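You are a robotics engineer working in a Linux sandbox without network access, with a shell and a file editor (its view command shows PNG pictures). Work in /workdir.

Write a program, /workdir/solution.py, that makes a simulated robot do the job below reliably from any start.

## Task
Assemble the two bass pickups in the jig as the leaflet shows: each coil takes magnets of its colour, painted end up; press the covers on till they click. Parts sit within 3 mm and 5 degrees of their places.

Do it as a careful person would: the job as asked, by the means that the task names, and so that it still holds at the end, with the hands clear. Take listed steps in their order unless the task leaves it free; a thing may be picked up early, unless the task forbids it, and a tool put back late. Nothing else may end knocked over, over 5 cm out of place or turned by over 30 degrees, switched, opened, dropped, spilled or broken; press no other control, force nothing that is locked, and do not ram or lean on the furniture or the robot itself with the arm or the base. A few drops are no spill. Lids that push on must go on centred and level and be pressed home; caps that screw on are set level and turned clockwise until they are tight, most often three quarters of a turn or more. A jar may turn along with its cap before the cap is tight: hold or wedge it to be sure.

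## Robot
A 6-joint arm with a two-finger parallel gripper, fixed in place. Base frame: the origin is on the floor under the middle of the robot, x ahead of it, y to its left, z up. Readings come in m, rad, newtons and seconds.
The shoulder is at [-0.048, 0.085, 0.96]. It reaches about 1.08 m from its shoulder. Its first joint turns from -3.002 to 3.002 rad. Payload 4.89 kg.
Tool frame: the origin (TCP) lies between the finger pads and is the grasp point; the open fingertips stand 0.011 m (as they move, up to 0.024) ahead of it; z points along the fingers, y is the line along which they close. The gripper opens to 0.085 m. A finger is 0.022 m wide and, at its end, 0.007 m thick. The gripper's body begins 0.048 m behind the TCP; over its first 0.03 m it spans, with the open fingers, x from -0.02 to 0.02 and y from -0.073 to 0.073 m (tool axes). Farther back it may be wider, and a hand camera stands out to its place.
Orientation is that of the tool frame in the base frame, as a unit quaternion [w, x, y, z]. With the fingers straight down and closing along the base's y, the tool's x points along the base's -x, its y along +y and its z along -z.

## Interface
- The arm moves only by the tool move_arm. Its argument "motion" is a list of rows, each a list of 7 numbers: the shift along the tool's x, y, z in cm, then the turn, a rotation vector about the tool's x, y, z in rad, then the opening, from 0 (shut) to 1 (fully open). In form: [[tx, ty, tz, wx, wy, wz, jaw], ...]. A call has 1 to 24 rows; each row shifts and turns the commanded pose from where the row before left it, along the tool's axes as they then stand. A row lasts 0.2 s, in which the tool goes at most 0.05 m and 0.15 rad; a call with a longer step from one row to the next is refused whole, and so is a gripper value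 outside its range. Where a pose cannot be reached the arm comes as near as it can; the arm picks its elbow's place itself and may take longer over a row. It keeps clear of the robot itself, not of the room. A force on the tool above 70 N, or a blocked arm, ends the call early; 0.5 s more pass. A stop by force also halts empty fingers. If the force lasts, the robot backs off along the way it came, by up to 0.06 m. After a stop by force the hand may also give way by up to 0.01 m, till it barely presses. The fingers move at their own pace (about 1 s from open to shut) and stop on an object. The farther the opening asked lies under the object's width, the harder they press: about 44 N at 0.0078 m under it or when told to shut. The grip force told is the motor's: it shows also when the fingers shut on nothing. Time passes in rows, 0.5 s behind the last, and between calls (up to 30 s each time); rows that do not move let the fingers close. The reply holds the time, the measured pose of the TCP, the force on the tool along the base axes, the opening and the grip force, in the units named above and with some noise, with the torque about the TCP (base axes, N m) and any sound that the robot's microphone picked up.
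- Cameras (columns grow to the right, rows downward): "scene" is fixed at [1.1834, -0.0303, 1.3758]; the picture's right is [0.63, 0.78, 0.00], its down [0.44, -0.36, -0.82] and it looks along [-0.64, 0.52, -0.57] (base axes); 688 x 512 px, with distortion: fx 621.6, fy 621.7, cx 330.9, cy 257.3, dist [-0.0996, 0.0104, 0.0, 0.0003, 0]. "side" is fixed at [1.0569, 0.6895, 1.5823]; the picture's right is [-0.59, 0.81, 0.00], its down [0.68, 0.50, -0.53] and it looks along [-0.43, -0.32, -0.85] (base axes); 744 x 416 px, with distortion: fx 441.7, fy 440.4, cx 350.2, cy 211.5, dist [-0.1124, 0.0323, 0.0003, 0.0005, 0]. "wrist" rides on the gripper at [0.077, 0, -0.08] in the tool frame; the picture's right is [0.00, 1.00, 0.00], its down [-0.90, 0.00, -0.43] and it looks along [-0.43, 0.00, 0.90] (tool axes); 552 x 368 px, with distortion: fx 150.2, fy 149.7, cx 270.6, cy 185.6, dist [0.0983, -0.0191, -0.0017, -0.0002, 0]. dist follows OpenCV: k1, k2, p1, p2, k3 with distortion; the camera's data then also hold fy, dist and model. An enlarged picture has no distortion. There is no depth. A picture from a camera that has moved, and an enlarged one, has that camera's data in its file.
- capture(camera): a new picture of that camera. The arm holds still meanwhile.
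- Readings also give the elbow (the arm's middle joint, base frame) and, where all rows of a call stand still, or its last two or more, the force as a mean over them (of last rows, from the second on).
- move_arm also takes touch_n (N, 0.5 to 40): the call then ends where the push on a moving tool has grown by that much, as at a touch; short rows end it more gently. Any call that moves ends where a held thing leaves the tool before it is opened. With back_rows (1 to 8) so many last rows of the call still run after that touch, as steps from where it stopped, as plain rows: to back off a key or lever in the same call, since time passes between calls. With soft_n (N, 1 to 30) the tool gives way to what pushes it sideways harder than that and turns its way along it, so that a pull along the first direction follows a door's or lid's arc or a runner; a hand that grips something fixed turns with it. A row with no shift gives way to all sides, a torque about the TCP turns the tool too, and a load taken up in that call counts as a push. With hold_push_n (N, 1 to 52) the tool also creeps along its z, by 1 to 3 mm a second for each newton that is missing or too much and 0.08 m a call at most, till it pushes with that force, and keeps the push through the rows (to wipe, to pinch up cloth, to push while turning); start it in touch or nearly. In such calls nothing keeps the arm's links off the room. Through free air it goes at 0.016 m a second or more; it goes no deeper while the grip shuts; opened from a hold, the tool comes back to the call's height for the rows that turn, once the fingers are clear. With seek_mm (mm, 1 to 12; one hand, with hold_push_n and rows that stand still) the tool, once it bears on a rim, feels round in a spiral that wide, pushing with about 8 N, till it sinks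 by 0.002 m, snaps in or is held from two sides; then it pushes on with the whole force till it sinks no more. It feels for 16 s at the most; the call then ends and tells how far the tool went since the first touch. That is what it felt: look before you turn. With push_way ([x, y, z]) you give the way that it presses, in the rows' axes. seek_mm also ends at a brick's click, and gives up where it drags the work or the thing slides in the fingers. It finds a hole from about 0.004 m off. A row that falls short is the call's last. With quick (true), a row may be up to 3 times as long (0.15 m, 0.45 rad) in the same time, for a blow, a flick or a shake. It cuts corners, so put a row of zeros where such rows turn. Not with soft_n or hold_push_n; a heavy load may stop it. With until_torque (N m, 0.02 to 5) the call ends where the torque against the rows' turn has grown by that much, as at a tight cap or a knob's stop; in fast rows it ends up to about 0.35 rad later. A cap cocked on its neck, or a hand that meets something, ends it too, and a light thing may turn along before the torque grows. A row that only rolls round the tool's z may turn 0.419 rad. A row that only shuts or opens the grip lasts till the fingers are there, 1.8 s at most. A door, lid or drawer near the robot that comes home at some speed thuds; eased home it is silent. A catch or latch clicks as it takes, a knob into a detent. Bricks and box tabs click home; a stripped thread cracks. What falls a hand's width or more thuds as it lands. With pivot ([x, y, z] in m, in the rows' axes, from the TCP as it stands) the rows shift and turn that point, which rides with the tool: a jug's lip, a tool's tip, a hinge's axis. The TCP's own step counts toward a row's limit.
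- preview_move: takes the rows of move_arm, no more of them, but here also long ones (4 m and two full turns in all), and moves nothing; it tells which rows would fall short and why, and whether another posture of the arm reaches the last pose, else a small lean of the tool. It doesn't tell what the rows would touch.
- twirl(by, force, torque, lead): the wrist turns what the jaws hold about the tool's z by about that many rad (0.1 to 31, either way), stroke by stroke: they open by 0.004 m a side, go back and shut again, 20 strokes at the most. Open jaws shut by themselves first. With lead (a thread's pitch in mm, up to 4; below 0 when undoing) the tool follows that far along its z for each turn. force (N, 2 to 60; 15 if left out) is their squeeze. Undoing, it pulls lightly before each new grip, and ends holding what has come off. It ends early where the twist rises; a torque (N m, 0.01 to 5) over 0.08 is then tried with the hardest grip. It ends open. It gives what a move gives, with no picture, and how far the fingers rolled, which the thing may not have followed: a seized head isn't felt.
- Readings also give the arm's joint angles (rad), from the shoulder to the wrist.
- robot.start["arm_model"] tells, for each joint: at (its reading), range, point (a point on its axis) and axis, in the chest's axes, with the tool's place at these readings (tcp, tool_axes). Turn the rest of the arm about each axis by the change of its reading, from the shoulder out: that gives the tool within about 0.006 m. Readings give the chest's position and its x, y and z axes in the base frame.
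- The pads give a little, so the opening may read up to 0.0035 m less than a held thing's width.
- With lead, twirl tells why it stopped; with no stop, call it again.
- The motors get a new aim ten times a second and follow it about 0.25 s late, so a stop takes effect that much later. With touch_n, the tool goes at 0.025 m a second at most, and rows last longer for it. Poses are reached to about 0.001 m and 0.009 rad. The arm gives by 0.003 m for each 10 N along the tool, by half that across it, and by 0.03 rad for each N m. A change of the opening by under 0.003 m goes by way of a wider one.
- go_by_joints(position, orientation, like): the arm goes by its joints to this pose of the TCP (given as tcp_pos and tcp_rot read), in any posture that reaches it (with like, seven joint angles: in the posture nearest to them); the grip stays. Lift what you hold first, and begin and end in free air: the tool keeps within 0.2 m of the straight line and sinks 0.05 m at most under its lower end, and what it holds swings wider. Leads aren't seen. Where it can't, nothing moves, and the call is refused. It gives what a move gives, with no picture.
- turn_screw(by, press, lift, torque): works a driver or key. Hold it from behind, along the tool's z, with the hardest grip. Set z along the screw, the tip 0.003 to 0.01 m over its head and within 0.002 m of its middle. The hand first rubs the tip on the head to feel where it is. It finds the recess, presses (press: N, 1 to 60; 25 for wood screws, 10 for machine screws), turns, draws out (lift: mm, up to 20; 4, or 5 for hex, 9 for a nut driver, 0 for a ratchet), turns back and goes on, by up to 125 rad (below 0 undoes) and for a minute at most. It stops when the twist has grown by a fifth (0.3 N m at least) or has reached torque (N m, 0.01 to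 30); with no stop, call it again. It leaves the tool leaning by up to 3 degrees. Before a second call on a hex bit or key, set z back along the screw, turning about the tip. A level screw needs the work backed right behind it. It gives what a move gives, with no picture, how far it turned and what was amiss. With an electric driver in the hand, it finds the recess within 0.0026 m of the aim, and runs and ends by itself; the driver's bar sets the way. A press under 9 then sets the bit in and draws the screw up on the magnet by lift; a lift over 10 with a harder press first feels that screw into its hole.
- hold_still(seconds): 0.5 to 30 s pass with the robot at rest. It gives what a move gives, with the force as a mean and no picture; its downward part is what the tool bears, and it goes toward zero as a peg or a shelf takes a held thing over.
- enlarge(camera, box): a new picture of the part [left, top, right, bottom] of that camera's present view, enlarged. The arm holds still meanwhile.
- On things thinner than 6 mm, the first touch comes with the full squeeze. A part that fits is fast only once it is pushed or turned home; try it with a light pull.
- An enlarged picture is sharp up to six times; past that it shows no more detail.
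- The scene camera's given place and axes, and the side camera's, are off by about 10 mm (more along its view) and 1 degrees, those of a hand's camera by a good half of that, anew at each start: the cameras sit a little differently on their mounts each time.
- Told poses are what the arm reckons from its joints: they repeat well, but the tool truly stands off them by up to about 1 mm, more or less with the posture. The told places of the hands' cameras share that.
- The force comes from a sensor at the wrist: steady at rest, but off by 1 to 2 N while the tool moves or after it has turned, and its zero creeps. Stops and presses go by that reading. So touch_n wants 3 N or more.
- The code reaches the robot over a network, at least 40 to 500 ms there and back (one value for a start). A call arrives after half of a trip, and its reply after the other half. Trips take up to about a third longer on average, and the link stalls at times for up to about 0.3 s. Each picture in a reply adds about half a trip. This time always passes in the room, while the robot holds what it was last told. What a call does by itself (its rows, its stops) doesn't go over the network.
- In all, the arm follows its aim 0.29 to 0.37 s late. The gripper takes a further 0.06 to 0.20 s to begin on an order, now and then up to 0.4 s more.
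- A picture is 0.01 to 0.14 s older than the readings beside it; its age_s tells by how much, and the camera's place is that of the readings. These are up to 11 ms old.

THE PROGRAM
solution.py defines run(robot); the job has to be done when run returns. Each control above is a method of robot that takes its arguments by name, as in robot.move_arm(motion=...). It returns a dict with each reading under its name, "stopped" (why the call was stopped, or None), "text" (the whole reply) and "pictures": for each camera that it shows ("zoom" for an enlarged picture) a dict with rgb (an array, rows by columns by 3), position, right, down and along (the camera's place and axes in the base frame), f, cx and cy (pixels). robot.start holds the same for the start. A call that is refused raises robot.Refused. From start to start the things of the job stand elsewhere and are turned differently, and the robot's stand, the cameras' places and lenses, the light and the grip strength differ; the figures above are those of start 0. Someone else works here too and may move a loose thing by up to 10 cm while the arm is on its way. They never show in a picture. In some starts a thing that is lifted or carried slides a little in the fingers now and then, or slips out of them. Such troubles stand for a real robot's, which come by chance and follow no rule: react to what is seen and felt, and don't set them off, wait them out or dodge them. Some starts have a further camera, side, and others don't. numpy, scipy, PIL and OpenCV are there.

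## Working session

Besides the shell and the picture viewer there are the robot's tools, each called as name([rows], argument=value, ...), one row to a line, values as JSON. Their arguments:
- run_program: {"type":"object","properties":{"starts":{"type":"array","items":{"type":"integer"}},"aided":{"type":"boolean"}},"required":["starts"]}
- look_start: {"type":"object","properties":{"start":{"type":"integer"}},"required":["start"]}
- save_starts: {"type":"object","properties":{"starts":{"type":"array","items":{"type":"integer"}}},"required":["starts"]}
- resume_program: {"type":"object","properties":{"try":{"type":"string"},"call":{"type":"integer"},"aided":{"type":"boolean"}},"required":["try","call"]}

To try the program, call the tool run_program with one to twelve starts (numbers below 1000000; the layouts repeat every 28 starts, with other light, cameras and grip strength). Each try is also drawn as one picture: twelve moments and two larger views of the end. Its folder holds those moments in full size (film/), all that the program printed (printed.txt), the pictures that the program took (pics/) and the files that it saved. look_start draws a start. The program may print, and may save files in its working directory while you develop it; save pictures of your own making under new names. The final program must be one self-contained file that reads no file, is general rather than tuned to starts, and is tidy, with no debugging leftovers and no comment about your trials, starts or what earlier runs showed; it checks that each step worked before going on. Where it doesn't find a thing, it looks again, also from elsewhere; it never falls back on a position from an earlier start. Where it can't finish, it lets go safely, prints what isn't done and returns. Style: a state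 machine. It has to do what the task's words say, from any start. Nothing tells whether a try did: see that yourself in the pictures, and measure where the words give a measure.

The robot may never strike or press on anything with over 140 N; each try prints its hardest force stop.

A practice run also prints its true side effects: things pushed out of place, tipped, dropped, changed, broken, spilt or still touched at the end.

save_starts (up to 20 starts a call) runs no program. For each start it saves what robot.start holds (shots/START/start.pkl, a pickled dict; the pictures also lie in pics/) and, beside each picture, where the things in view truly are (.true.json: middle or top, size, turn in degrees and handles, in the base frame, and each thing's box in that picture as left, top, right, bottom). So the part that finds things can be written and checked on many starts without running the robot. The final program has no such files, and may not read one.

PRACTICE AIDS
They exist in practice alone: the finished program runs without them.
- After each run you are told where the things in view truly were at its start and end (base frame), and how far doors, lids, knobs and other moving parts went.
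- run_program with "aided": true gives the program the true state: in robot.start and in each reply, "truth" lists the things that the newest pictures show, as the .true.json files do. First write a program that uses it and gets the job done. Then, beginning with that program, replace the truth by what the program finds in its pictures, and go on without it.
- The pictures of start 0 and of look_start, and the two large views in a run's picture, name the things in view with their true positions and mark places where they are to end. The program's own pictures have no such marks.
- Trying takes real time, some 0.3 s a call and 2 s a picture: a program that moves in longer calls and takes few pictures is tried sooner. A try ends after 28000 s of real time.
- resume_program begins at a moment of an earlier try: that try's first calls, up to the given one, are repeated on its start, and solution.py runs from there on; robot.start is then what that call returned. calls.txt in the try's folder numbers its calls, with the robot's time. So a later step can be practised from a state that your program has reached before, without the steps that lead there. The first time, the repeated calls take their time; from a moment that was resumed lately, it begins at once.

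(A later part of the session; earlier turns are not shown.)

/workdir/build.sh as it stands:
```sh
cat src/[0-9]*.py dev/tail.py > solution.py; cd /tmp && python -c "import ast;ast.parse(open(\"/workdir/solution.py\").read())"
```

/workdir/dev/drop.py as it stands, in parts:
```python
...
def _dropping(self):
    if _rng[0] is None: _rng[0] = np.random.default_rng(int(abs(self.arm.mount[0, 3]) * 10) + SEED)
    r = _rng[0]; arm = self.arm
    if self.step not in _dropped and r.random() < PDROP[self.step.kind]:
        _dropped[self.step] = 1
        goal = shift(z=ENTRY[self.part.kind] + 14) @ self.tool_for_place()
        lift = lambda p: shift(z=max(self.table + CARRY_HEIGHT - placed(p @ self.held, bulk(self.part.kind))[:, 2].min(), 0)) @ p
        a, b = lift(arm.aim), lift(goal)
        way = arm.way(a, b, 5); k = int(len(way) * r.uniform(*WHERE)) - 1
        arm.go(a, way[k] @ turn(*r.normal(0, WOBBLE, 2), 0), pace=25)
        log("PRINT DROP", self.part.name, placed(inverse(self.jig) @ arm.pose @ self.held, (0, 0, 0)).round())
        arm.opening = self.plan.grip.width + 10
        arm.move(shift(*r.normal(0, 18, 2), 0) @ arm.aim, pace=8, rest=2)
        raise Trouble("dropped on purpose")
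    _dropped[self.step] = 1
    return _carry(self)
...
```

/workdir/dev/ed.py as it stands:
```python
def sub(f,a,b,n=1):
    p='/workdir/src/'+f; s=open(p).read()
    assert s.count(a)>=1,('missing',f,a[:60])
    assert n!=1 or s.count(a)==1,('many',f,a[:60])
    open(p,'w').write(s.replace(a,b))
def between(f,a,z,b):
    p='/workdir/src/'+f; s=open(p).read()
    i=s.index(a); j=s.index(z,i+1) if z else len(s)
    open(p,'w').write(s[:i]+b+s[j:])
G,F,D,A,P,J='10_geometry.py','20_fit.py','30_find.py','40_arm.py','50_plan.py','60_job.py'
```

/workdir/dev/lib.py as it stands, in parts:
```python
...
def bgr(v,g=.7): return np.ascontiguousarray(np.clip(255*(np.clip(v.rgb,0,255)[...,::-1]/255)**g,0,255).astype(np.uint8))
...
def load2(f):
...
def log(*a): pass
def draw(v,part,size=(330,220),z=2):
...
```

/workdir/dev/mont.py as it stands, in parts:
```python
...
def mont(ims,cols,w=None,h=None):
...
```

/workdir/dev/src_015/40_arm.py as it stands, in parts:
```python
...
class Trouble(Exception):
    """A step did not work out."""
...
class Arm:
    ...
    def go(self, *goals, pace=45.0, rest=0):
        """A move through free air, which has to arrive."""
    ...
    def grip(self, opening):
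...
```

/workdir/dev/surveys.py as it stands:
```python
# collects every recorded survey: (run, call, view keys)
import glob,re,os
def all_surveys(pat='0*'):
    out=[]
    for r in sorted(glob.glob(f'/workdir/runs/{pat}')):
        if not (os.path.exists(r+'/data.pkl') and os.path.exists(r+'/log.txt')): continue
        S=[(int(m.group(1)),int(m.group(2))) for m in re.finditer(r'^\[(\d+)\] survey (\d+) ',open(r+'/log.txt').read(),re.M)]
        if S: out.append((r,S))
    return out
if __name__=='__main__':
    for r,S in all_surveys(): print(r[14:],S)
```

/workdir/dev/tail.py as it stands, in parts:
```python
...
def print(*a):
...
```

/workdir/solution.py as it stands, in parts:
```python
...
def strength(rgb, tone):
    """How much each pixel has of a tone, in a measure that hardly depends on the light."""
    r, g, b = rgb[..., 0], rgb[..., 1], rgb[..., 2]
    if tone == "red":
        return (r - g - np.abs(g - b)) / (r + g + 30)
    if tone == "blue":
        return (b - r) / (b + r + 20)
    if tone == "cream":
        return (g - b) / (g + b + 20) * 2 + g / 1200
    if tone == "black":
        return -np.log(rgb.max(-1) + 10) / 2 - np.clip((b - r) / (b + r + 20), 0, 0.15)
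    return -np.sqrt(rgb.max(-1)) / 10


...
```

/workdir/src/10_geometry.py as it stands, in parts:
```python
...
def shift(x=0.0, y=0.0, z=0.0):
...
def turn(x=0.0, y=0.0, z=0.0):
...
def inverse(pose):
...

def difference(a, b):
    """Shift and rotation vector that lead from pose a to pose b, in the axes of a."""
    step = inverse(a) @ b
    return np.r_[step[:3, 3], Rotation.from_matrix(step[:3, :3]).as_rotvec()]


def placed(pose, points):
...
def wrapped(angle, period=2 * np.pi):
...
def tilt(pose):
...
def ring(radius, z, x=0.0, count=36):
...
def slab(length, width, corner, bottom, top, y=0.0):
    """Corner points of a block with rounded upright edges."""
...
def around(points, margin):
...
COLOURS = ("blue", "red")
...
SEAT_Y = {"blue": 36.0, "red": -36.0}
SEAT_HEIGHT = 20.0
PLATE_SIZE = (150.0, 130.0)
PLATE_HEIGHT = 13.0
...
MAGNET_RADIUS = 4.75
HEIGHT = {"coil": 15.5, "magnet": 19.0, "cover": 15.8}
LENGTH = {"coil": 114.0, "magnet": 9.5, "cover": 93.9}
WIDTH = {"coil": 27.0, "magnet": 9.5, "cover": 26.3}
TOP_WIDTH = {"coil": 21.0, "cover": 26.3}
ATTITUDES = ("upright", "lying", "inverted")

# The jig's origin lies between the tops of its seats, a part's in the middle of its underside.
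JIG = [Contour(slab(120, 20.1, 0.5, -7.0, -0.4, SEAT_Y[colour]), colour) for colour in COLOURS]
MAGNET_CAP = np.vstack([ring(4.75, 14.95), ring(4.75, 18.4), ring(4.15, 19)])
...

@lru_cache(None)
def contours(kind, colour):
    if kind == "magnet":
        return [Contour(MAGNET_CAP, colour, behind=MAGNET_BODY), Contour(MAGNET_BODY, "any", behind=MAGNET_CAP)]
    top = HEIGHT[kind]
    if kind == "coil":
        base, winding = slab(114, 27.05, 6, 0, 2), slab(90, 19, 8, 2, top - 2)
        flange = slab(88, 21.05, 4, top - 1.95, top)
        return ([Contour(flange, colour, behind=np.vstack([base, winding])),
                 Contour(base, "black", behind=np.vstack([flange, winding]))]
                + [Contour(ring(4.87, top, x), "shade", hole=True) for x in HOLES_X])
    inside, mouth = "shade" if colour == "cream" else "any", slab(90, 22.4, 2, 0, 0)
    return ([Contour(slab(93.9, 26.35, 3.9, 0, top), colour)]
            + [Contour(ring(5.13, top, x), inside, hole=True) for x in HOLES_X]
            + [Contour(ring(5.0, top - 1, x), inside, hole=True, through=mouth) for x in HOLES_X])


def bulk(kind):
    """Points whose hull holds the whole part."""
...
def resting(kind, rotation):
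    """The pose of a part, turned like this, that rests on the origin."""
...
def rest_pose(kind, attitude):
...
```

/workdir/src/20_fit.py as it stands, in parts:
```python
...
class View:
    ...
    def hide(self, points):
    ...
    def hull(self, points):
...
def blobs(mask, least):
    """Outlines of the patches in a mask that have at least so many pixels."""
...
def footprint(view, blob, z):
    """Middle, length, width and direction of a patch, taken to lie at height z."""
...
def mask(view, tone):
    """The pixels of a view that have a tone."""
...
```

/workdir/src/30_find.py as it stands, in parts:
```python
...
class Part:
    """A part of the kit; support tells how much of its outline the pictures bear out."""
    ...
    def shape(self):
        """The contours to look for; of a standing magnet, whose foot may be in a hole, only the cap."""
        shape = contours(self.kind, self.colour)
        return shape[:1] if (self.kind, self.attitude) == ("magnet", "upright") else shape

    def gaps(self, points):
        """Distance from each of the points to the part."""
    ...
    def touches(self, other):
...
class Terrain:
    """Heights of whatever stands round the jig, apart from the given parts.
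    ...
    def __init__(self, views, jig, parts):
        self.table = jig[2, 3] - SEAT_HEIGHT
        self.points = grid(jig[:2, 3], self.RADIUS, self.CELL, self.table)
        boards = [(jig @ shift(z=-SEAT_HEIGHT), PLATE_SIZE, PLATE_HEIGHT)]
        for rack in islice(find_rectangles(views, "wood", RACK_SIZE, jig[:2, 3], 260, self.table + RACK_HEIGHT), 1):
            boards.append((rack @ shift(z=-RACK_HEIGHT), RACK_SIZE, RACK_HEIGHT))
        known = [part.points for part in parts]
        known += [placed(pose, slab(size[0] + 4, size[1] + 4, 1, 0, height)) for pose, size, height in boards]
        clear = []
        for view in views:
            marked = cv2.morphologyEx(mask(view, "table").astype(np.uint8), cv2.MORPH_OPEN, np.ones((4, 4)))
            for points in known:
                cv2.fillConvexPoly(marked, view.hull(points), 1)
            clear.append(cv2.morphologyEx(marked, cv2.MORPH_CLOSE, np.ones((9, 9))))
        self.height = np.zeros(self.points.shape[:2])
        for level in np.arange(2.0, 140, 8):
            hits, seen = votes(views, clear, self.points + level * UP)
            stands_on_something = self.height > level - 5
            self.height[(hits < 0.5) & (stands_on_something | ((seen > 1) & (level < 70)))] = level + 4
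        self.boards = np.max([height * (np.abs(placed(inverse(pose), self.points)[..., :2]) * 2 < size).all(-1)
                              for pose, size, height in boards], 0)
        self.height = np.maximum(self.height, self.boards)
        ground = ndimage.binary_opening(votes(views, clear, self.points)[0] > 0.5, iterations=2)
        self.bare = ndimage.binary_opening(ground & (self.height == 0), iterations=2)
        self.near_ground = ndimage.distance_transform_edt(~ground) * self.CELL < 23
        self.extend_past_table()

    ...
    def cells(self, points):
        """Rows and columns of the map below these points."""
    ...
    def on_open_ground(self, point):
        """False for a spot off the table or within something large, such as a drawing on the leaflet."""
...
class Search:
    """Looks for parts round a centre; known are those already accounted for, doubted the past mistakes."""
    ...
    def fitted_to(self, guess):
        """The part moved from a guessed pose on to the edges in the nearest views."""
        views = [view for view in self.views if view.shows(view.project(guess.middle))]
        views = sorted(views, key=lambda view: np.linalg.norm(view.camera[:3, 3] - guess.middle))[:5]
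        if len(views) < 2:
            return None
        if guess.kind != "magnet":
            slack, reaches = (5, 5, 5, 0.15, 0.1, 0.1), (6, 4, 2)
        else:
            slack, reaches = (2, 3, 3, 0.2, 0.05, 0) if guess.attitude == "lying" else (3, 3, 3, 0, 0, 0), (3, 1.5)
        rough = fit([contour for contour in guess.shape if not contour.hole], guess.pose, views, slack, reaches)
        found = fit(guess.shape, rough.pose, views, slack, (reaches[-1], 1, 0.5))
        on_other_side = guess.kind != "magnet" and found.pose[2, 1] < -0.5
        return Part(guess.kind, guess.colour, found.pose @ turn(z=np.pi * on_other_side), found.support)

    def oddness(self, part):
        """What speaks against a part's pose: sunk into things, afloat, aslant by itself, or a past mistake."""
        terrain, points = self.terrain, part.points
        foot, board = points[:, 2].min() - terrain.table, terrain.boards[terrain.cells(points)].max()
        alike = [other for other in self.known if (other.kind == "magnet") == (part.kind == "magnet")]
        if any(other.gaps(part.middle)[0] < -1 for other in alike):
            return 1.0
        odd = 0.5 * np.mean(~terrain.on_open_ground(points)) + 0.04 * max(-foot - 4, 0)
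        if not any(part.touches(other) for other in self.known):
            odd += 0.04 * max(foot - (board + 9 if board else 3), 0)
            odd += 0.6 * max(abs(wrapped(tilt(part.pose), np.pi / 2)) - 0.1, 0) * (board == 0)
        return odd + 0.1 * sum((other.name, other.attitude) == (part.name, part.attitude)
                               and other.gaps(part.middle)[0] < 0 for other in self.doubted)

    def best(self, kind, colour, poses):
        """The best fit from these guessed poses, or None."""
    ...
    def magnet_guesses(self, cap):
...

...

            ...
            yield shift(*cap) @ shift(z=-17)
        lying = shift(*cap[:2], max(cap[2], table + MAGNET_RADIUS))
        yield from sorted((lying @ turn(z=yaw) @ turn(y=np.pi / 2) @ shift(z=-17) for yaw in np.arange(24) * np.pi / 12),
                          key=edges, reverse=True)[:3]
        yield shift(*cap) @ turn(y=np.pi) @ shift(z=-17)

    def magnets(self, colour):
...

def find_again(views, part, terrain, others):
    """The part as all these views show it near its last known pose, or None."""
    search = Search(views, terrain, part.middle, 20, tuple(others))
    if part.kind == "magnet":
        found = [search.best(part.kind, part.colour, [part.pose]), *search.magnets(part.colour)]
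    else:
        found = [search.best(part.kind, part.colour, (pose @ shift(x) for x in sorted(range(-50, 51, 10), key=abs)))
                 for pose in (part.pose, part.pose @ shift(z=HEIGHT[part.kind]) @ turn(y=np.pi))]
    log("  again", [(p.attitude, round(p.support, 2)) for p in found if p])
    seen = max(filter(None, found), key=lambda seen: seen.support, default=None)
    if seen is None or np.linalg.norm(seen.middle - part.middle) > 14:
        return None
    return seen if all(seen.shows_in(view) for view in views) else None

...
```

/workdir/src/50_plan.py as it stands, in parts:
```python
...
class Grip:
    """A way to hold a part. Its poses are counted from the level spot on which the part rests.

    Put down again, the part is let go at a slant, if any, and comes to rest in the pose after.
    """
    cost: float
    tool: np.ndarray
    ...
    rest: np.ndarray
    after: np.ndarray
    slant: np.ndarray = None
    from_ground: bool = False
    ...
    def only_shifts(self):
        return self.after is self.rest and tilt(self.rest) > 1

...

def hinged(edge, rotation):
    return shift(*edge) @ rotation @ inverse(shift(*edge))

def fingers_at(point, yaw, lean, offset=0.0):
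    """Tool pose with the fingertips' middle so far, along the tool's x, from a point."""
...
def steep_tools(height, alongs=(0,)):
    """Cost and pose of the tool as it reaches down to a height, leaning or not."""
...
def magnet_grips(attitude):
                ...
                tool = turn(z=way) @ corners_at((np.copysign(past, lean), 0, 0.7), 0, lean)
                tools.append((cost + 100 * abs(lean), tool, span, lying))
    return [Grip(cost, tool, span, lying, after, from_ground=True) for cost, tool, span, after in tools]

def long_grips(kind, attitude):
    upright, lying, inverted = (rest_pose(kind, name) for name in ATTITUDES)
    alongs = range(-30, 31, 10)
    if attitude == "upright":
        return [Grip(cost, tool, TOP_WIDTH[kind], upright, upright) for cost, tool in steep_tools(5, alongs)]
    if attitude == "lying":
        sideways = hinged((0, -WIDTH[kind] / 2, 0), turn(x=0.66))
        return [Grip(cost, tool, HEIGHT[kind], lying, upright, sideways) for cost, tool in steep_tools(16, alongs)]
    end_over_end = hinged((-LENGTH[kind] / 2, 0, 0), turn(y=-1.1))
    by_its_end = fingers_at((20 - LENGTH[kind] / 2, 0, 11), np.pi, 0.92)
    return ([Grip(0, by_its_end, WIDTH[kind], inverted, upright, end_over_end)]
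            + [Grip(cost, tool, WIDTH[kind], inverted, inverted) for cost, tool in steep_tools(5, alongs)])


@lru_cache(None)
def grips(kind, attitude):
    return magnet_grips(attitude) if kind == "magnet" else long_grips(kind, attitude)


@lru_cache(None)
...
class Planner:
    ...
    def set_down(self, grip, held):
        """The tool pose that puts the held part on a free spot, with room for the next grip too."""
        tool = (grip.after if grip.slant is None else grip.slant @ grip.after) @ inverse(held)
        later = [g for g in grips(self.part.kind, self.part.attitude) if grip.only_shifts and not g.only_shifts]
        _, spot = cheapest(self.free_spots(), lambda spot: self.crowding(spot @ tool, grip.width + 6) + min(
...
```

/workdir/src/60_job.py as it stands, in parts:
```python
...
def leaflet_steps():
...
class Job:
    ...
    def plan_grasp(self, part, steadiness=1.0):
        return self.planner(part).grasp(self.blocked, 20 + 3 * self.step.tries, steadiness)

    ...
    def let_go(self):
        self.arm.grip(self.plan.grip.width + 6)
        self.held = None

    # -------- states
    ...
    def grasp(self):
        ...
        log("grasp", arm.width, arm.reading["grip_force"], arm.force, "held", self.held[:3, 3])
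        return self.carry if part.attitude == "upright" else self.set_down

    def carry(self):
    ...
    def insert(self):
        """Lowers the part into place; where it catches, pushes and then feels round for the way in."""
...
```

View /tmp/m.png

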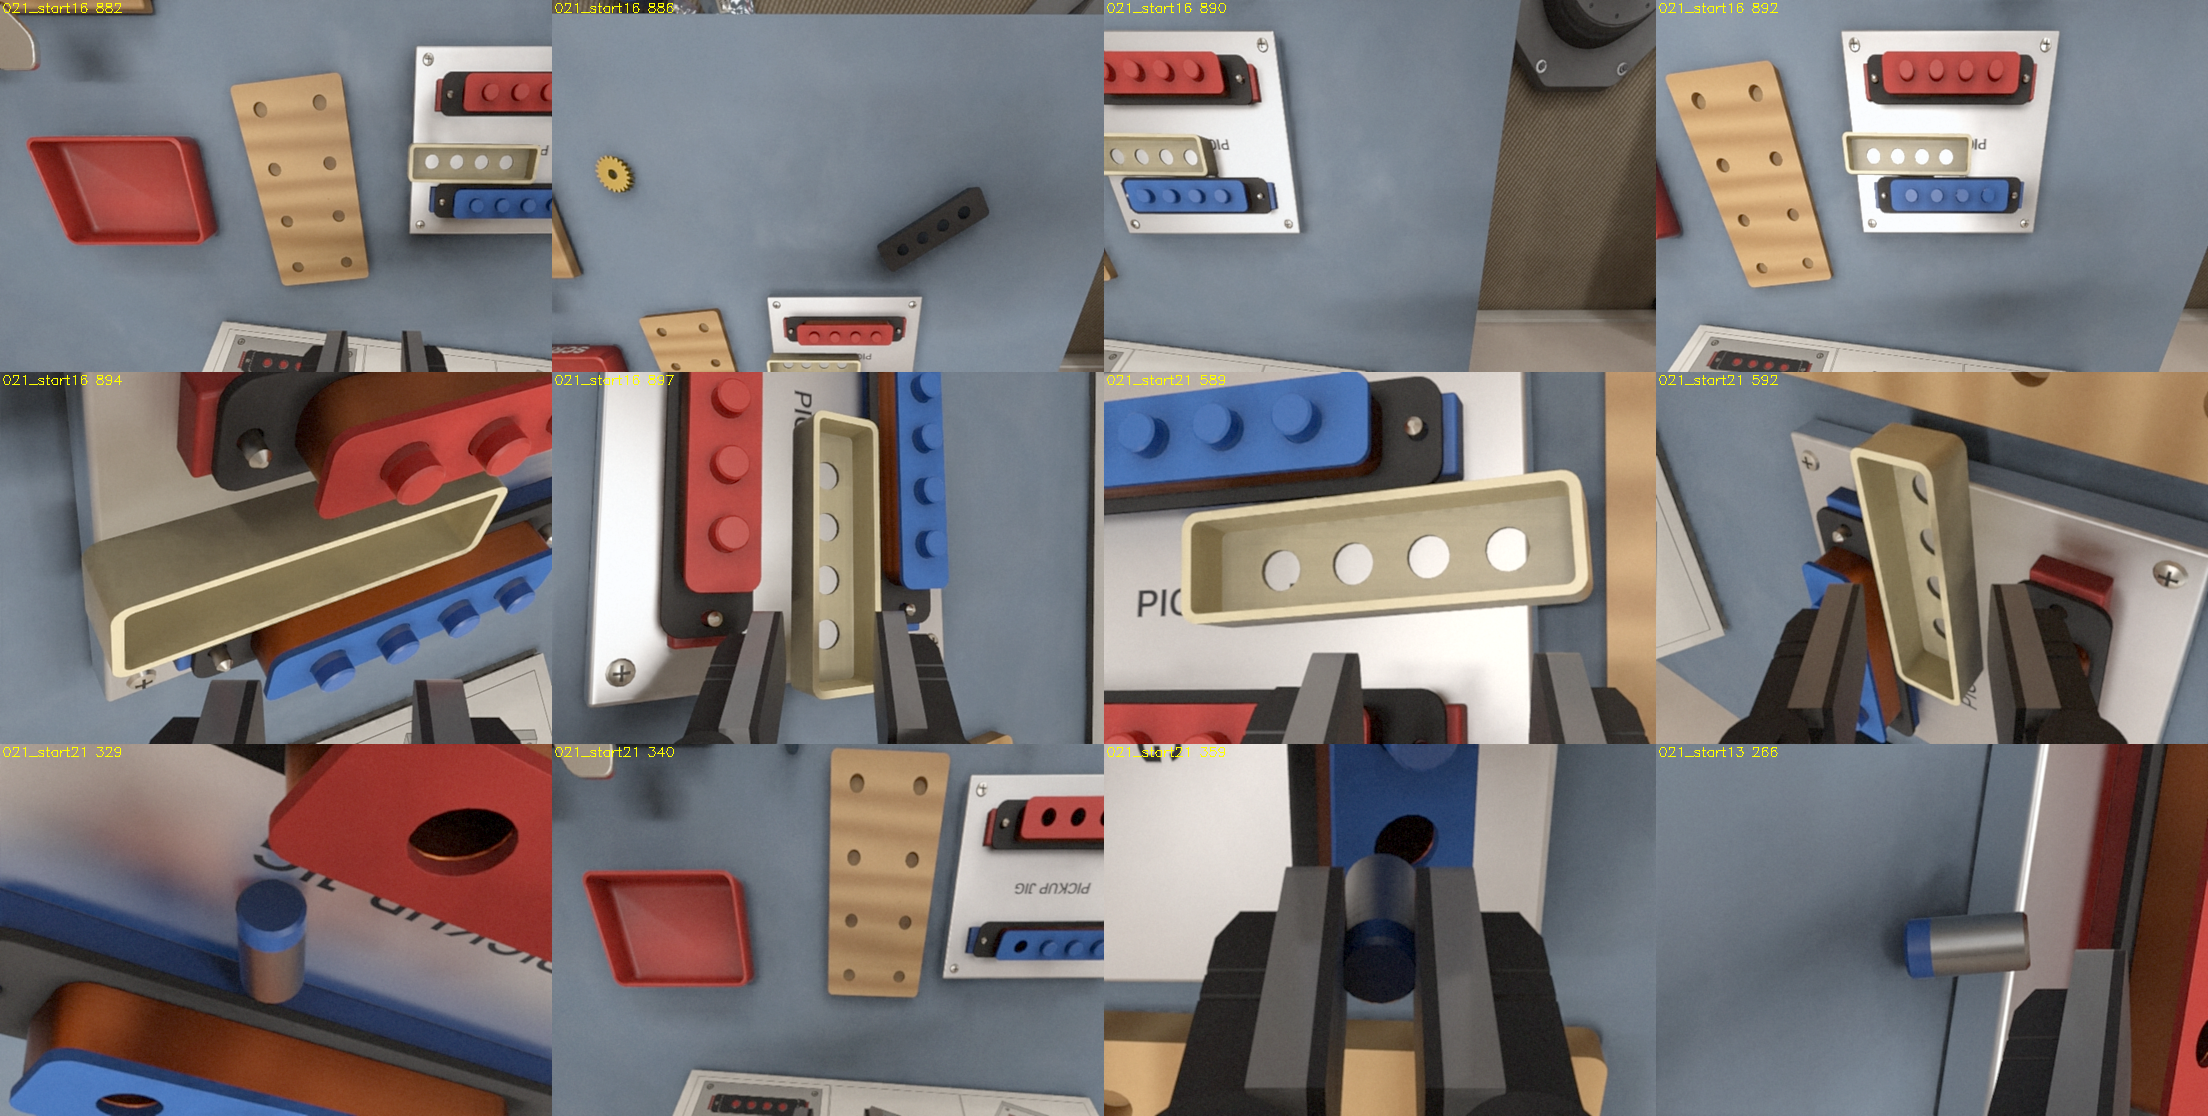

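```bash
cd /workdir && python - <<'E'
import sys; sys.path.insert(0,'dev')
from ed import *
sub(G,'ring(5.0, top - 1, x), inside,','ring(5.0, top - 1, x), "any",')
sub(D,'''        return shape[:1] if (self.kind, self.attitude) == ("magnet", "upright") else shape''','''        return shape[:1] if self.kind == "magnet" and tilt(self.pose) < 0.1 else shape''')
sub(D,'''            slack, reaches = (2, 3, 3, 0.2, 0.05, 0) if guess.attitude == "lying" else (3, 3, 3, 0, 0, 0), (3, 1.5)
''','''            slack, reaches = (3, 3, 3, *np.array([0.2, 0.1, 0]) * np.sin(tilt(guess.pose))), (3, 1.5)
''')
sub(D,'''        if not any(part.touches(other) for other in self.known):
            odd += 0.04 * max(foot - (board + 9 if board else 3), 0)
            odd += 0.6 * max(abs(wrapped(tilt(part.pose), np.pi / 2)) - 0.1, 0) * (board == 0)
''','''        alone = not any(part.touches(other) for other in self.known)
        odd += 0.04 * max(foot - board - 3, 0) * alone
        odd += (0.6 if alone and not board else 0.15) * max(abs(wrapped(tilt(part.pose), np.pi / 2)) - 0.1, 0)
''')
sub(D,'terrain.boards[terrain.cells(points)].max()','terrain.boards[terrain.cells(around(points, 4))].max()')
sub(D,'''        boards = [(jig @ shift(z=-SEAT_HEIGHT), PLATE_SIZE, PLATE_HEIGHT)]
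''','''        boards = [(jig @ shift(z=-SEAT_HEIGHT), PLATE_SIZE, PLATE_HEIGHT)]
        boards += [(jig @ shift(0, y, -SEAT_HEIGHT), SEAT_SIZE, SEAT_HEIGHT) for y in SEAT_Y.values()]
''')
sub(D,'''        self.table = jig[2, 3] - SEAT_HEIGHT
        self.points''','''        self.jig, self.table = jig, jig[2, 3] - SEAT_HEIGHT
        self.points''')
sub(G,'SEAT_HEIGHT = 20.0\n','SEAT_SIZE = (120.0, 20.1)\nSEAT_HEIGHT = 20.0\n')
sub(G,'slab(120, 20.1, 0.5,','slab(*SEAT_SIZE, 0.5,')
sub(D,'''        for view in views:
            patches = [b for b in blobs(mask(view, colour), 6) if 3.5 < footprint(view, b, table + 15)[1] < 22]
''','''        painted = [placed(self.terrain.jig, JIG[COLOURS.index(colour)].points)]
        painted += [placed(other.pose, other.shape[0].points) for other in self.known if other.colour == colour]
        for view in views:
            paint = mask(view, colour).astype(np.uint8)
            for points in painted:
                cv2.fillConvexPoly(paint, view.hull(around(points, 1.2)), 0)
            patches = [b for b in blobs(paint, 6) if 3.5 < footprint(view, b, table + 15)[1] < 22]
''')
between(D,'        lying = shift(*cap[:2]','        yield shift(*cap) @ turn(y=np.pi)','''        raised = shift(*cap[:2], max(cap[2], table + MAGNET_RADIUS))
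        for angle, count in ((np.pi / 2, 3), (0.75, 2), (2.4, 2)):
            poses = [raised @ turn(z=yaw) @ turn(y=angle) @ shift(z=-17) for yaw in np.arange(24) * np.pi / 12]
            yield from sorted(poses, key=edges, reverse=True)[:count]
''')
between(D,'def find_again','    log("  again"','''def find_again(views, part, terrain, others):
    """The part as all these views show it near its last known pose, or None."""
    for view in views:
        for other in others:
            if other.gaps(np.linspace(part.middle, view.camera[:3, 3], 30)).argmin() in range(1, 20):
                view.hide(other.points)
    search = Search(views, terrain, part.middle, 20, tuple(others))
    if part.kind == "magnet":
        found = [search.best(part.kind, part.colour, [part.pose]), *search.magnets(part.colour)]
    else:
        rolled = [part.pose @ hinged((0, 0, HEIGHT[part.kind] / 2), turn(x=k * np.pi / 6)) for k in range(12)]
        found = [search.best(part.kind, part.colour, (pose @ shift(x) for x in (0, 10, -10, 20, -20) for pose in rolled))]
''')
between(P,'def hinged','def fingers_at','')
sub(G,'def difference(a, b):','''def hinged(point, rotation):
    return shift(*point) @ rotation @ inverse(shift(*point))


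def difference(a, b):''')
between(P,'def long_grips','@lru_cache(None)\ndef grips','''def long_grips(kind, attitude):
    upright, lying, inverted = (rest_pose(kind, name) for name in ATTITUDES)
    rest = (upright, lying, inverted)[ATTITUDES.index(attitude)]
    width = (TOP_WIDTH, HEIGHT, WIDTH)[ATTITUDES.index(attitude)][kind]
    top, alongs = placed(rest, bulk(kind))[:, 2].max(), range(-30, 31, 10)
    shifting = [Grip(cost, tool, width, rest) for cost, tool in steep_tools(top - 5, (*alongs, -42, 42))]
    if attitude == "upright":
        return shifting + [Grip(cost, tool, width, rest, upright) for cost, tool in steep_tools(5, alongs)]
    if attitude == "lying":
        sideways = hinged((0, -WIDTH[kind] / 2, 0), turn(x=0.66))
        return shifting + [Grip(cost, tool, width, rest, upright, sideways) for cost, tool in steep_tools(16, alongs)]
    if kind == "cover":
        shifting += [Grip(cost + 20, shift(y=side * (width - COVER_WALL) / 2) @ tool, COVER_WALL, rest)
                     for cost, tool in steep_tools(top - 7) for side in (-1, 1)]
    end_over_end = hinged((-LENGTH[kind] / 2, 0, 0), turn(y=-1.1))
    return shifting + [Grip(0, fingers_at((20 - LENGTH[kind] / 2, 0, 11), np.pi, 0.92), width, rest, upright, end_over_end)]


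''')
sub(G,'ATTITUDES = (','COVER_WALL = 2.0\nATTITUDES = (')
sub(P,'''    Put down again, the part is let go at a slant, if any, and comes to rest in the pose after.
''','''    Put down again, the part is let go at a slant, if any, and comes to rest in the pose after.
    A grip without that pose only serves to shift the part to where there is more room.
''')
sub(P,'    after: np.ndarray\n','    after: np.ndarray = None\n')
sub(P,'return self.after is self.rest and tilt(self.rest) > 1','return self.after is None')
sub(P,'tools.append((cost + 100 * abs(lean), tool, span, lying))','tools.append((cost + 100 * abs(lean), tool, span, None))')
sub(P,'''        tool = (grip.after if grip.slant is None else grip.slant @ grip.after) @ inverse(held)
''','''        pose = grip.rest if grip.only_shifts else grip.after
        tool = (pose if grip.slant is None else grip.slant @ pose) @ inverse(held)
''')
sub(J,'''        return self.carry if part.attitude == "upright" else self.set_down
''','''        if part.attitude == "upright" and not plan.grip.only_shifts:
            return self.carry
        arm.go(arm.aim @ shift(z=-8), pace=4)
        return self.set_down
''')
sub(J,'self.blocked, 20 + 3 * self.step.tries,','self.blocked, 50 + 3 * self.step.tries,')
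s=open('dev/drop.py').read().replace('        raise Trouble("dropped','        self.held = None\n        raise Trouble("dropped'); open('dev/drop.py','w').write(s)
E
python dev/surv.py 021_start16 10 892:6 913:6 931:15 951:6;  python dev/surv.py 021_start21 10 586:6 608:6 631:6; grep -o "^\[[0-9]*\] survey [0-9]*" runs/021_start13/log.txt | tail -8 | tr '\n' ' '; python dev/surv.py 021_start13 5 286:6 325:15 363:15; python dev/bench.py '01[257]*' | grep -E "MISS|EXTRA"
```

```text
892 2.9 2 ['cream cover [696. 463. 760.] 0.90 180']
913 2.8 2 ['cream cover [696. 463. 760.] 0.87 179']
931 4.2 2 ['cream cover [696. 464. 758.] 0.91 172']
951 2.9 2 ['cream cover [696. 463. 760.] 0.89 180']
586 8.4 2 ['cream cover [557. 512. 762.] 0.76 180']
608 9.2 2 ['cream cover [557. 512. 761.] 0.75 180']
631 11.2 2 ['cream cover [557. 512. 762.] 0.78 179']
[307] survey 6 [325] survey 15 [345] survey 6 [363] survey 15 [385] survey 6 [403] survey 15 [419] survey 6 [437] survey 15 286 5.3 8 ['blue magnet [580. 330. 750.] 0.75 137', 'red magnet [593. 441. 767.] 0.81 0']
325 8.5 8 ['blue magnet [579. 331. 745.] 0.66 97', 'red magnet [540. 432. 767.] 0.62 180']
363 9.0 10 ['blue magnet [578. 331. 745.] 0.68 100', 'red magnet [584. 332. 756.] 0.59 89', 'red magnet [593. 441. 770.] 0.80 0', 'red magnet [553. 432. 766.] 0.56 180']
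012_start1 6 6.7s {'coil': 0.97, 'magnet': 0.81, 'cover': 0.84}   EXTRA ['red magnet [784. 498. 749.] 0.57 lying']
012_start18 6 3.8s {'coil': 0.93, 'magnet': 0.98, 'cover': 0.9} MISS [('red pole magnet', [749.0, 650.0, 750.0])]  
015_start2 6 6.2s {'coil': 1.0, 'magnet': 0.96, 'cover': 0.99}   EXTRA ['red magnet [408. 415. 750.] 0.64 inverted', 'red magnet [402. 432. 757.] 0.55 inverted']
015_start5 6 5.8s {'coil': 0.99, 'magnet': 0.98, 'cover': 0.88}   EXTRA ['blue magnet [417. 530. 758.] 0.80 inverted']
015_start7 6 4.9s {'coil': 0.92, 'magnet': 0.91, 'cover': 0.99}   EXTRA ['red magnet [764. 447. 750.] 0.69 inverted']
015_start8 6 5.2s {'coil': 0.99, 'magnet': 1.0, 'cover': 0.99} MISS [('blue pole magnet', [748.0, 643.0, 750.0])]  
```

```bash
cd /workdir && python - <<'E'
import sys; sys.path.insert(0,'dev')
from ed import *
between(D,'        alike = [other','        alone =','''        odd = 0.5 * np.mean(~terrain.on_open_ground(points)) + 0.04 * max(-foot - 4, 0)
        odd += sum(1.0 if (other.kind == "magnet") == (part.kind == "magnet") else 0.2
                   for other in self.known if other.gaps(part.middle)[0] < -1)
''')
E
cat > /tmp/t.py <<'E'
exec(open('/workdir/dev/lib.py').read())
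import time
def log(*a): print(*a)
ims=[]
st=leaflet_steps()
for run,n,sv,calls,kind,col,pos,rot in [('021_start13',5,286,(266,269),'magnet','blue',(579,331,740),turn(z=-1.1)@turn(y=1.57)),('021_start13',5,286,(365,368),'magnet','blue',(579,331,740),turn(z=-1.1)@turn(y=1.57)),('021_start13',5,286,(327,329),'magnet','blue',(581,326,740),turn(y=3.14)),
   ('021_start16',10,892,(894,897),'cover','cream',(696,462.6,744),turn(x=2.13)),('021_start21',10,586,(589,592),'cover','cream',(557,512.6,746),turn(x=2.13))]:
    d=load2('/workdir/runs/'+run); ks=sorted(d['V']); jig=d['jig']
    F=[Part(s.kind,s.colour,jig@s.place) for s in st[:n]]
    T=Terrain([d['V'][k] for k in ks if k<=sv][-6:],jig,F)
    V=[d['V'][k] for k in calls]
    t0=time.time(); p=find_again(V,Part(kind,col,shift(*pos)@resting(kind,rot)),T,F)
    print(run,calls,round(time.time()-t0,1),p and (p.middle,np.degrees(tilt(p.pose)),p.support))
    for v in V:
        im=draw(v,p,(480,330),1) if p else bgr(v); ims.append(im)
cv2.imwrite('/tmp/m.png',mont(ims,4,480,330))
E
rm /tmp/m.png; python /tmp/t.py
```

```text
  again [('inverted', np.float64(0.87))]
  shows 1.0
  shows 0.9471830985915493
021_start13 (266, 269) 0.3 (array([580.41, 330.56, 749.54]), np.float64(138.6289796669646), np.float64(0.8658745955112394))
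  again [('inverted', np.float64(0.86))]
  shows 1.0
  shows 0.9471830985915493
021_start13 (365, 368) 0.5 (array([580.29, 330.43, 749.84]), np.float64(138.25933475874564), np.float64(0.8646273035241449))
  again [('inverted', np.float64(0.82))]
  shows 0.8977272727272727
  shows 0.915492957746479
021_start13 (327, 329) 0.6 (array([580.15, 330.65, 750.27]), np.float64(139.11783247032108), np.float64(0.8203794948123656))
  again [('inverted', np.float64(0.77))]
  shows 0.8793103448275862
  shows 0.6577181208053691
021_start16 (894, 897) 2.9 (array([696.12, 463.28, 759.88]), np.float64(176.69777395725387), np.float64(0.7740683229813665))
  again [('inverted', np.float64(0.68))]
  shows 0.7272380952380952
  shows 0.3273326572008114
021_start21 (589, 592) 4.1 None
```

View /tmp/m.png

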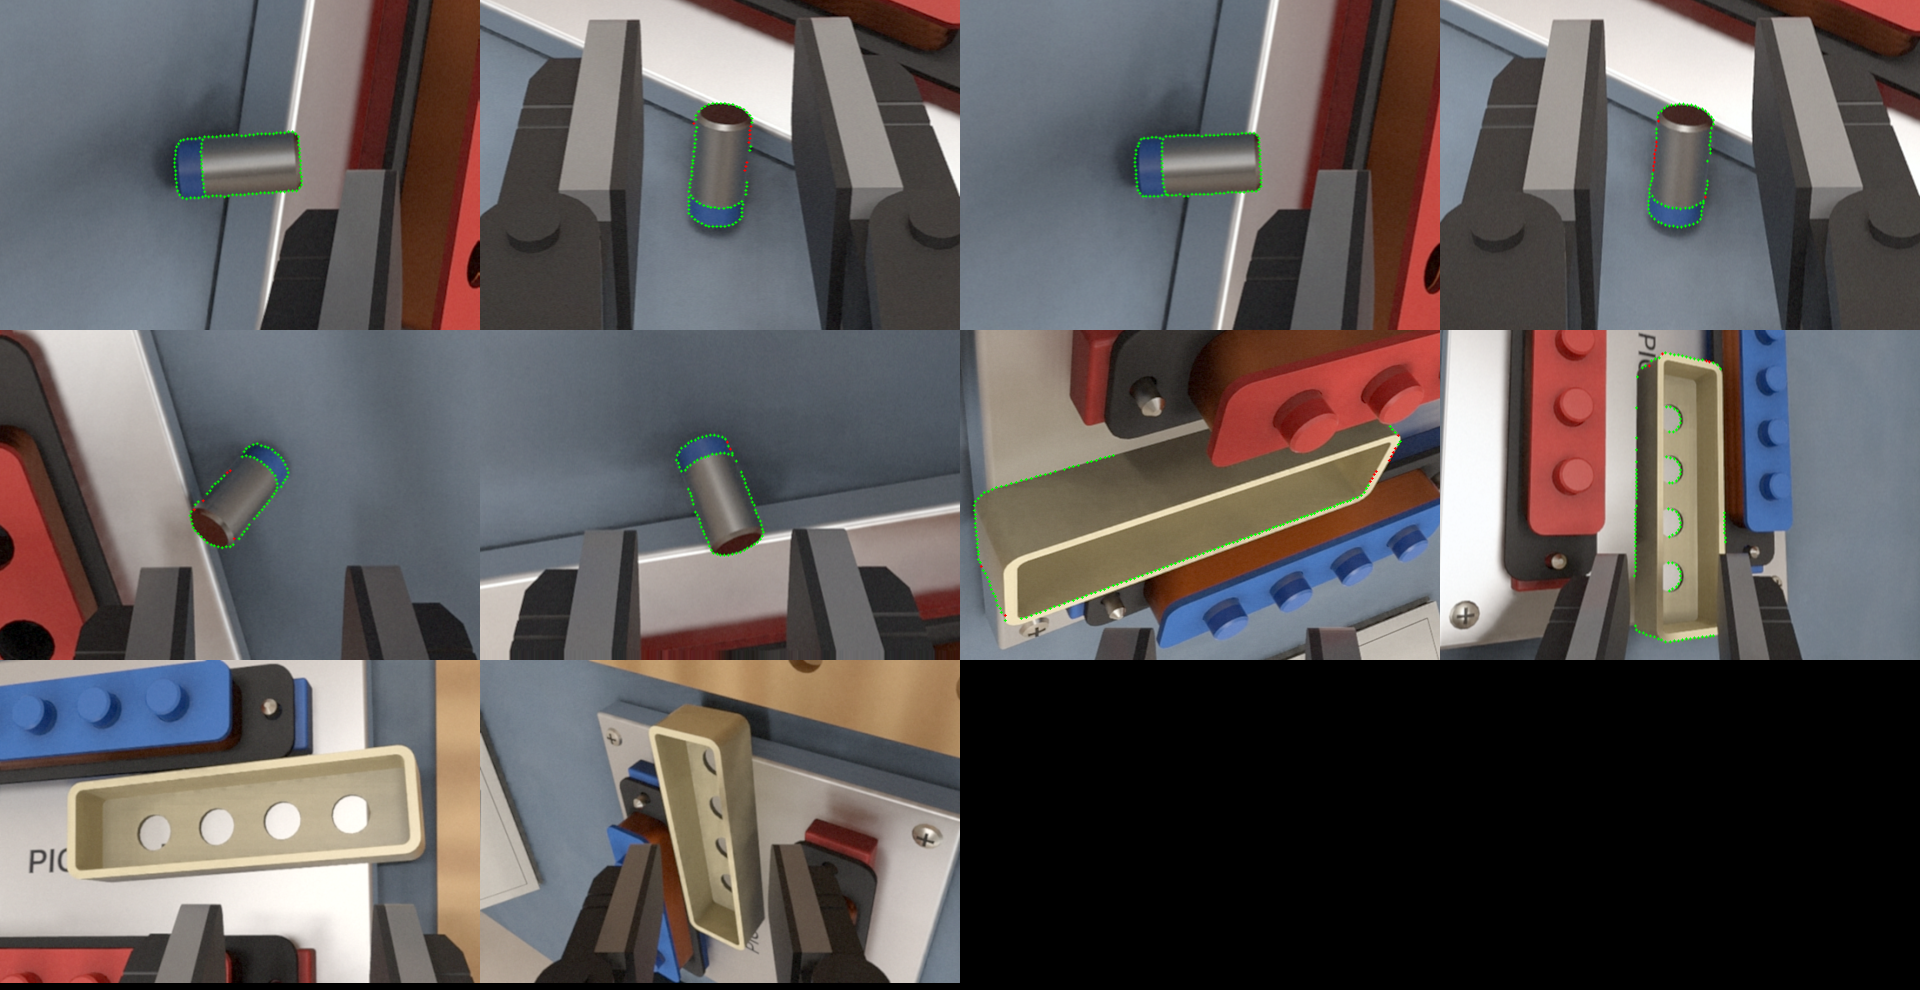

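```bash
cd /workdir && python - <<'E'
import sys; sys.path.insert(0,'dev')
from ed import *
sub(F,'return (g - b) / (g + b + 20) * 2 + g / 1200','return np.maximum((g - b - np.abs(r - g)) / (g + b + 20) * 2, -0.3) + g / 1200')
E
python /tmp/t.py | tail -8; python dev/bench.py '01[57]*' | cut -c1-100;  sh build.sh; (echo 'SEED=2; PDROP=dict(coil=1,magnet=.3,cover=1); WHERE=(.5,1); WOBBLE=.1'; cat dev/drop.py) >> solution.py
```

```text
  again [('inverted', np.float64(0.72))]
  shows 0.8448275862068966
  shows 0.6162745098039215
021_start16 (894, 897) 4.3 (array([696.35, 462.68, 760.92]), np.float64(179.35172764424183), np.float64(0.7195104895104896))
  again [('inverted', np.float64(0.72))]
  shows 0.7341111111111112
  shows 0.3368830290736985
021_start21 (589, 592) 3.3 None
015_start1 6 7.0s {'coil': 1.0, 'magnet': 0.94, 'cover': 1.0}    
015_start2 6 7.2s {'coil': 1.0, 'magnet': 0.96, 'cover': 0.99}   EXTRA ['red magnet [402. 432. 757.]
015_start25 6 6.0s {'coil': 0.99, 'magnet': 0.98, 'cover': 0.99}    
015_start27 6 5.8s {'coil': 1.0, 'magnet': 0.88, 'lying': 0.85, 'cover': 0.99}    
015_start3 6 4.5s {'coil': 1.0, 'magnet': 0.97, 'cover': 0.98}    
015_start5 6 6.0s {'coil': 0.99, 'magnet': 0.98, 'cover': 0.91}   EXTRA ['blue magnet [417. 530. 758
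015_start7 6 5.2s {'coil': 0.92, 'magnet': 0.91, 'cover': 1.0}   EXTRA ['red magnet [764. 447. 750.]
015_start8 6 5.4s {'coil': 0.99, 'magnet': 1.0, 'cover': 1.0} MISS [('blue pole magnet', [748.0, 643
015_start8 15 14.2s {'coil': 0.99, 'magnet': 0.97, 'cover': 0.99}    
017_start10 6 3.7s {'coil': 0.99, 'magnet': 0.91, 'cover': 0.97}    
017_start12 6 4.3s {'coil': 0.92, 'magnet': 0.97, 'cover': 0.89}    
017_start12 15 9.4s {'coil': 0.9, 'magnet': 0.97, 'cover': 0.87}    
017_start16 6 5.9s {'coil': 1.0, 'magnet': 0.94, 'cover': 0.95}    
017_start18 6 4.3s {'coil': 0.92, 'magnet': 0.98, 'cover': 0.96}    
017_start21 6 4.0s {'coil': 0.99, 'magnet': 0.96, 'cover': 0.99}    
017_start27 6 4.9s {'coil': 0.99, 'magnet': 0.83, 'lying': 0.88, 'cover': 0.99}    
```

run_program(starts=[14,15,17], aided=true)

```text
start 14: the program ran to its end; ended at 402 s after 150 calls; force stops 0; side effects: none; picture: runs/022_start14/film.png
truly, at the start (base frame, m): red pickup coil middle [0.394, 0.272, 0.748], turned -156.0 degrees; red pole magnet middle [0.396, 0.555, 0.75], turned -36.0 degrees; red pole magnet middle [0.453, 0.33, 0.75], turned 103.0 degrees; red pole magnet middle [0.595, 0.577, 0.75], turned -145.0 degrees; red pole magnet middle [0.645, 0.357, 0.75], turned 178.0 degrees; blue pickup coil middle [0.334, 0.517, 0.748], turned 109.0 degrees; blue pole magnet middle [0.415, 0.519, 0.75], turned 110.0 degrees; blue pole magnet middle [0.719, 0.425, 0.75], turned -108.0 degrees; blue pole magnet middle [0.704, 0.249, 0.75], turned 153.0 degrees; blue pole magnet middle [0.568, 0.362, 0.75], turned 65.0 degrees; black pickup cover middle [0.485, 0.58, 0.748], turned 10.0 degrees; cream pickup cover middle [0.606, 0.271, 0.748], turned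 42.0 degrees
truly, at the end (base frame, m): red pickup coil middle [0.394, 0.272, 0.748], turned -156.0 degrees; red pole magnet middle [0.396, 0.555, 0.75], turned -36.0 degrees; red pole magnet middle [0.453, 0.33, 0.75], turned 103.0 degrees; red pole magnet middle [0.595, 0.577, 0.75], turned -145.0 degrees; red pole magnet middle [0.645, 0.357, 0.75], turned 178.0 degrees; blue pickup coil middle [0.48, 0.574, 0.752], turned 157.0 degrees; blue pole magnet middle [0.415, 0.519, 0.75], turned 110.0 degrees; blue pole magnet middle [0.719, 0.425, 0.75], turned -108.0 degrees; blue pole magnet middle [0.704, 0.249, 0.75], turned 153.0 degrees; blue pole magnet middle [0.568, 0.362, 0.75], turned 65.0 degrees; black pickup cover middle [0.495, 0.604, 0.748], turned -14.0 degrees; cream pickup cover middle [0.606, 0.271, 0.748], turned 42.0 degrees; magnet rack middle [0.677, 0.469, 0.744], turned -11.0 degrees; thumb nut middle [0.829, 0.347, 0.818], turned 180.0 degrees; nylon thrust washer middle [0.829, 0.347, 0.812], turned 180.0 degrees; brass gear wheel middle [0.829, 0.347, 0.805], turned 180.0 degrees

start 15: the program ran to its end; ended at 1548 s after 750 calls; force stops 0; side effects: none; picture: runs/022_start15/film.png
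truly, at the start (base frame, m): red pickup coil middle [0.506, 0.486, 0.748], turned 36.0 degrees; red pole magnet middle [0.863, 0.534, 0.75], turned -48.0 degrees; red pole magnet middle [0.589, 0.319, 0.75], turned -36.0 degrees; red pole magnet middle [0.554, 0.313, 0.75], turned 117.0 degrees; red pole magnet middle [0.696, 0.292, 0.75], turned 175.0 degrees; blue pickup coil middle [0.477, 0.349, 0.748], turned -92.0 degrees; blue pole magnet middle [0.639, 0.242, 0.75], turned -122.0 degrees; blue pole magnet middle [0.699, 0.545, 0.75], turned 82.0 degrees; blue pole magnet middle [0.605, 0.271, 0.75], turned -15.0 degrees; blue pole magnet middle [0.674, 0.212, 0.75], turned 88.0 degrees; black pickup cover middle [0.518, 0.213, 0.748], turned -82.0 degrees; cream pickup cover middle [0.77, 0.232, 0.748], turned -7.0 degrees; spare gear wheel middle [0.855, 0.235, 0.744], turned 180.0 degrees
truly, at the end (base frame, m):

start 17: the program ran to its end; ended at 1860 s after 760 calls; force stops 0; side effects: none; picture: runs/022_start17/film.png
truly, at the start (base frame, m): red pickup coil middle [0.462, 0.564, 0.748], turned 85.0 degrees; red pole magnet middle [0.601, 0.646, 0.75], turned 125.0 degrees; red pole magnet middle [0.531, 0.365, 0.75], turned 90.0 degrees; red pole magnet middle [0.662, 0.63, 0.75], turned 13.0 degrees; red pole magnet middle [0.531, 0.316, 0.75], turned -75.0 degrees; blue pickup coil middle [0.383, 0.556, 0.748], turned -127.0 degrees; blue pole magnet middle [0.472, 0.389, 0.75], turned -36.0 degrees; blue pole magnet middle [0.637, 0.299, 0.75], turned -128.0 degrees; blue pole magnet middle [0.729, 0.37, 0.75], turned 128.0 degrees; blue pole magnet middle [0.638, 0.401, 0.75], turned 74.0 degrees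; black pickup cover middle [0.405, 0.439, 0.748], turned -54.0 degrees; cream pickup cover middle [0.581, 0.321, 0.748], turned 93.0 degrees
truly, at the end (base frame, m):
```

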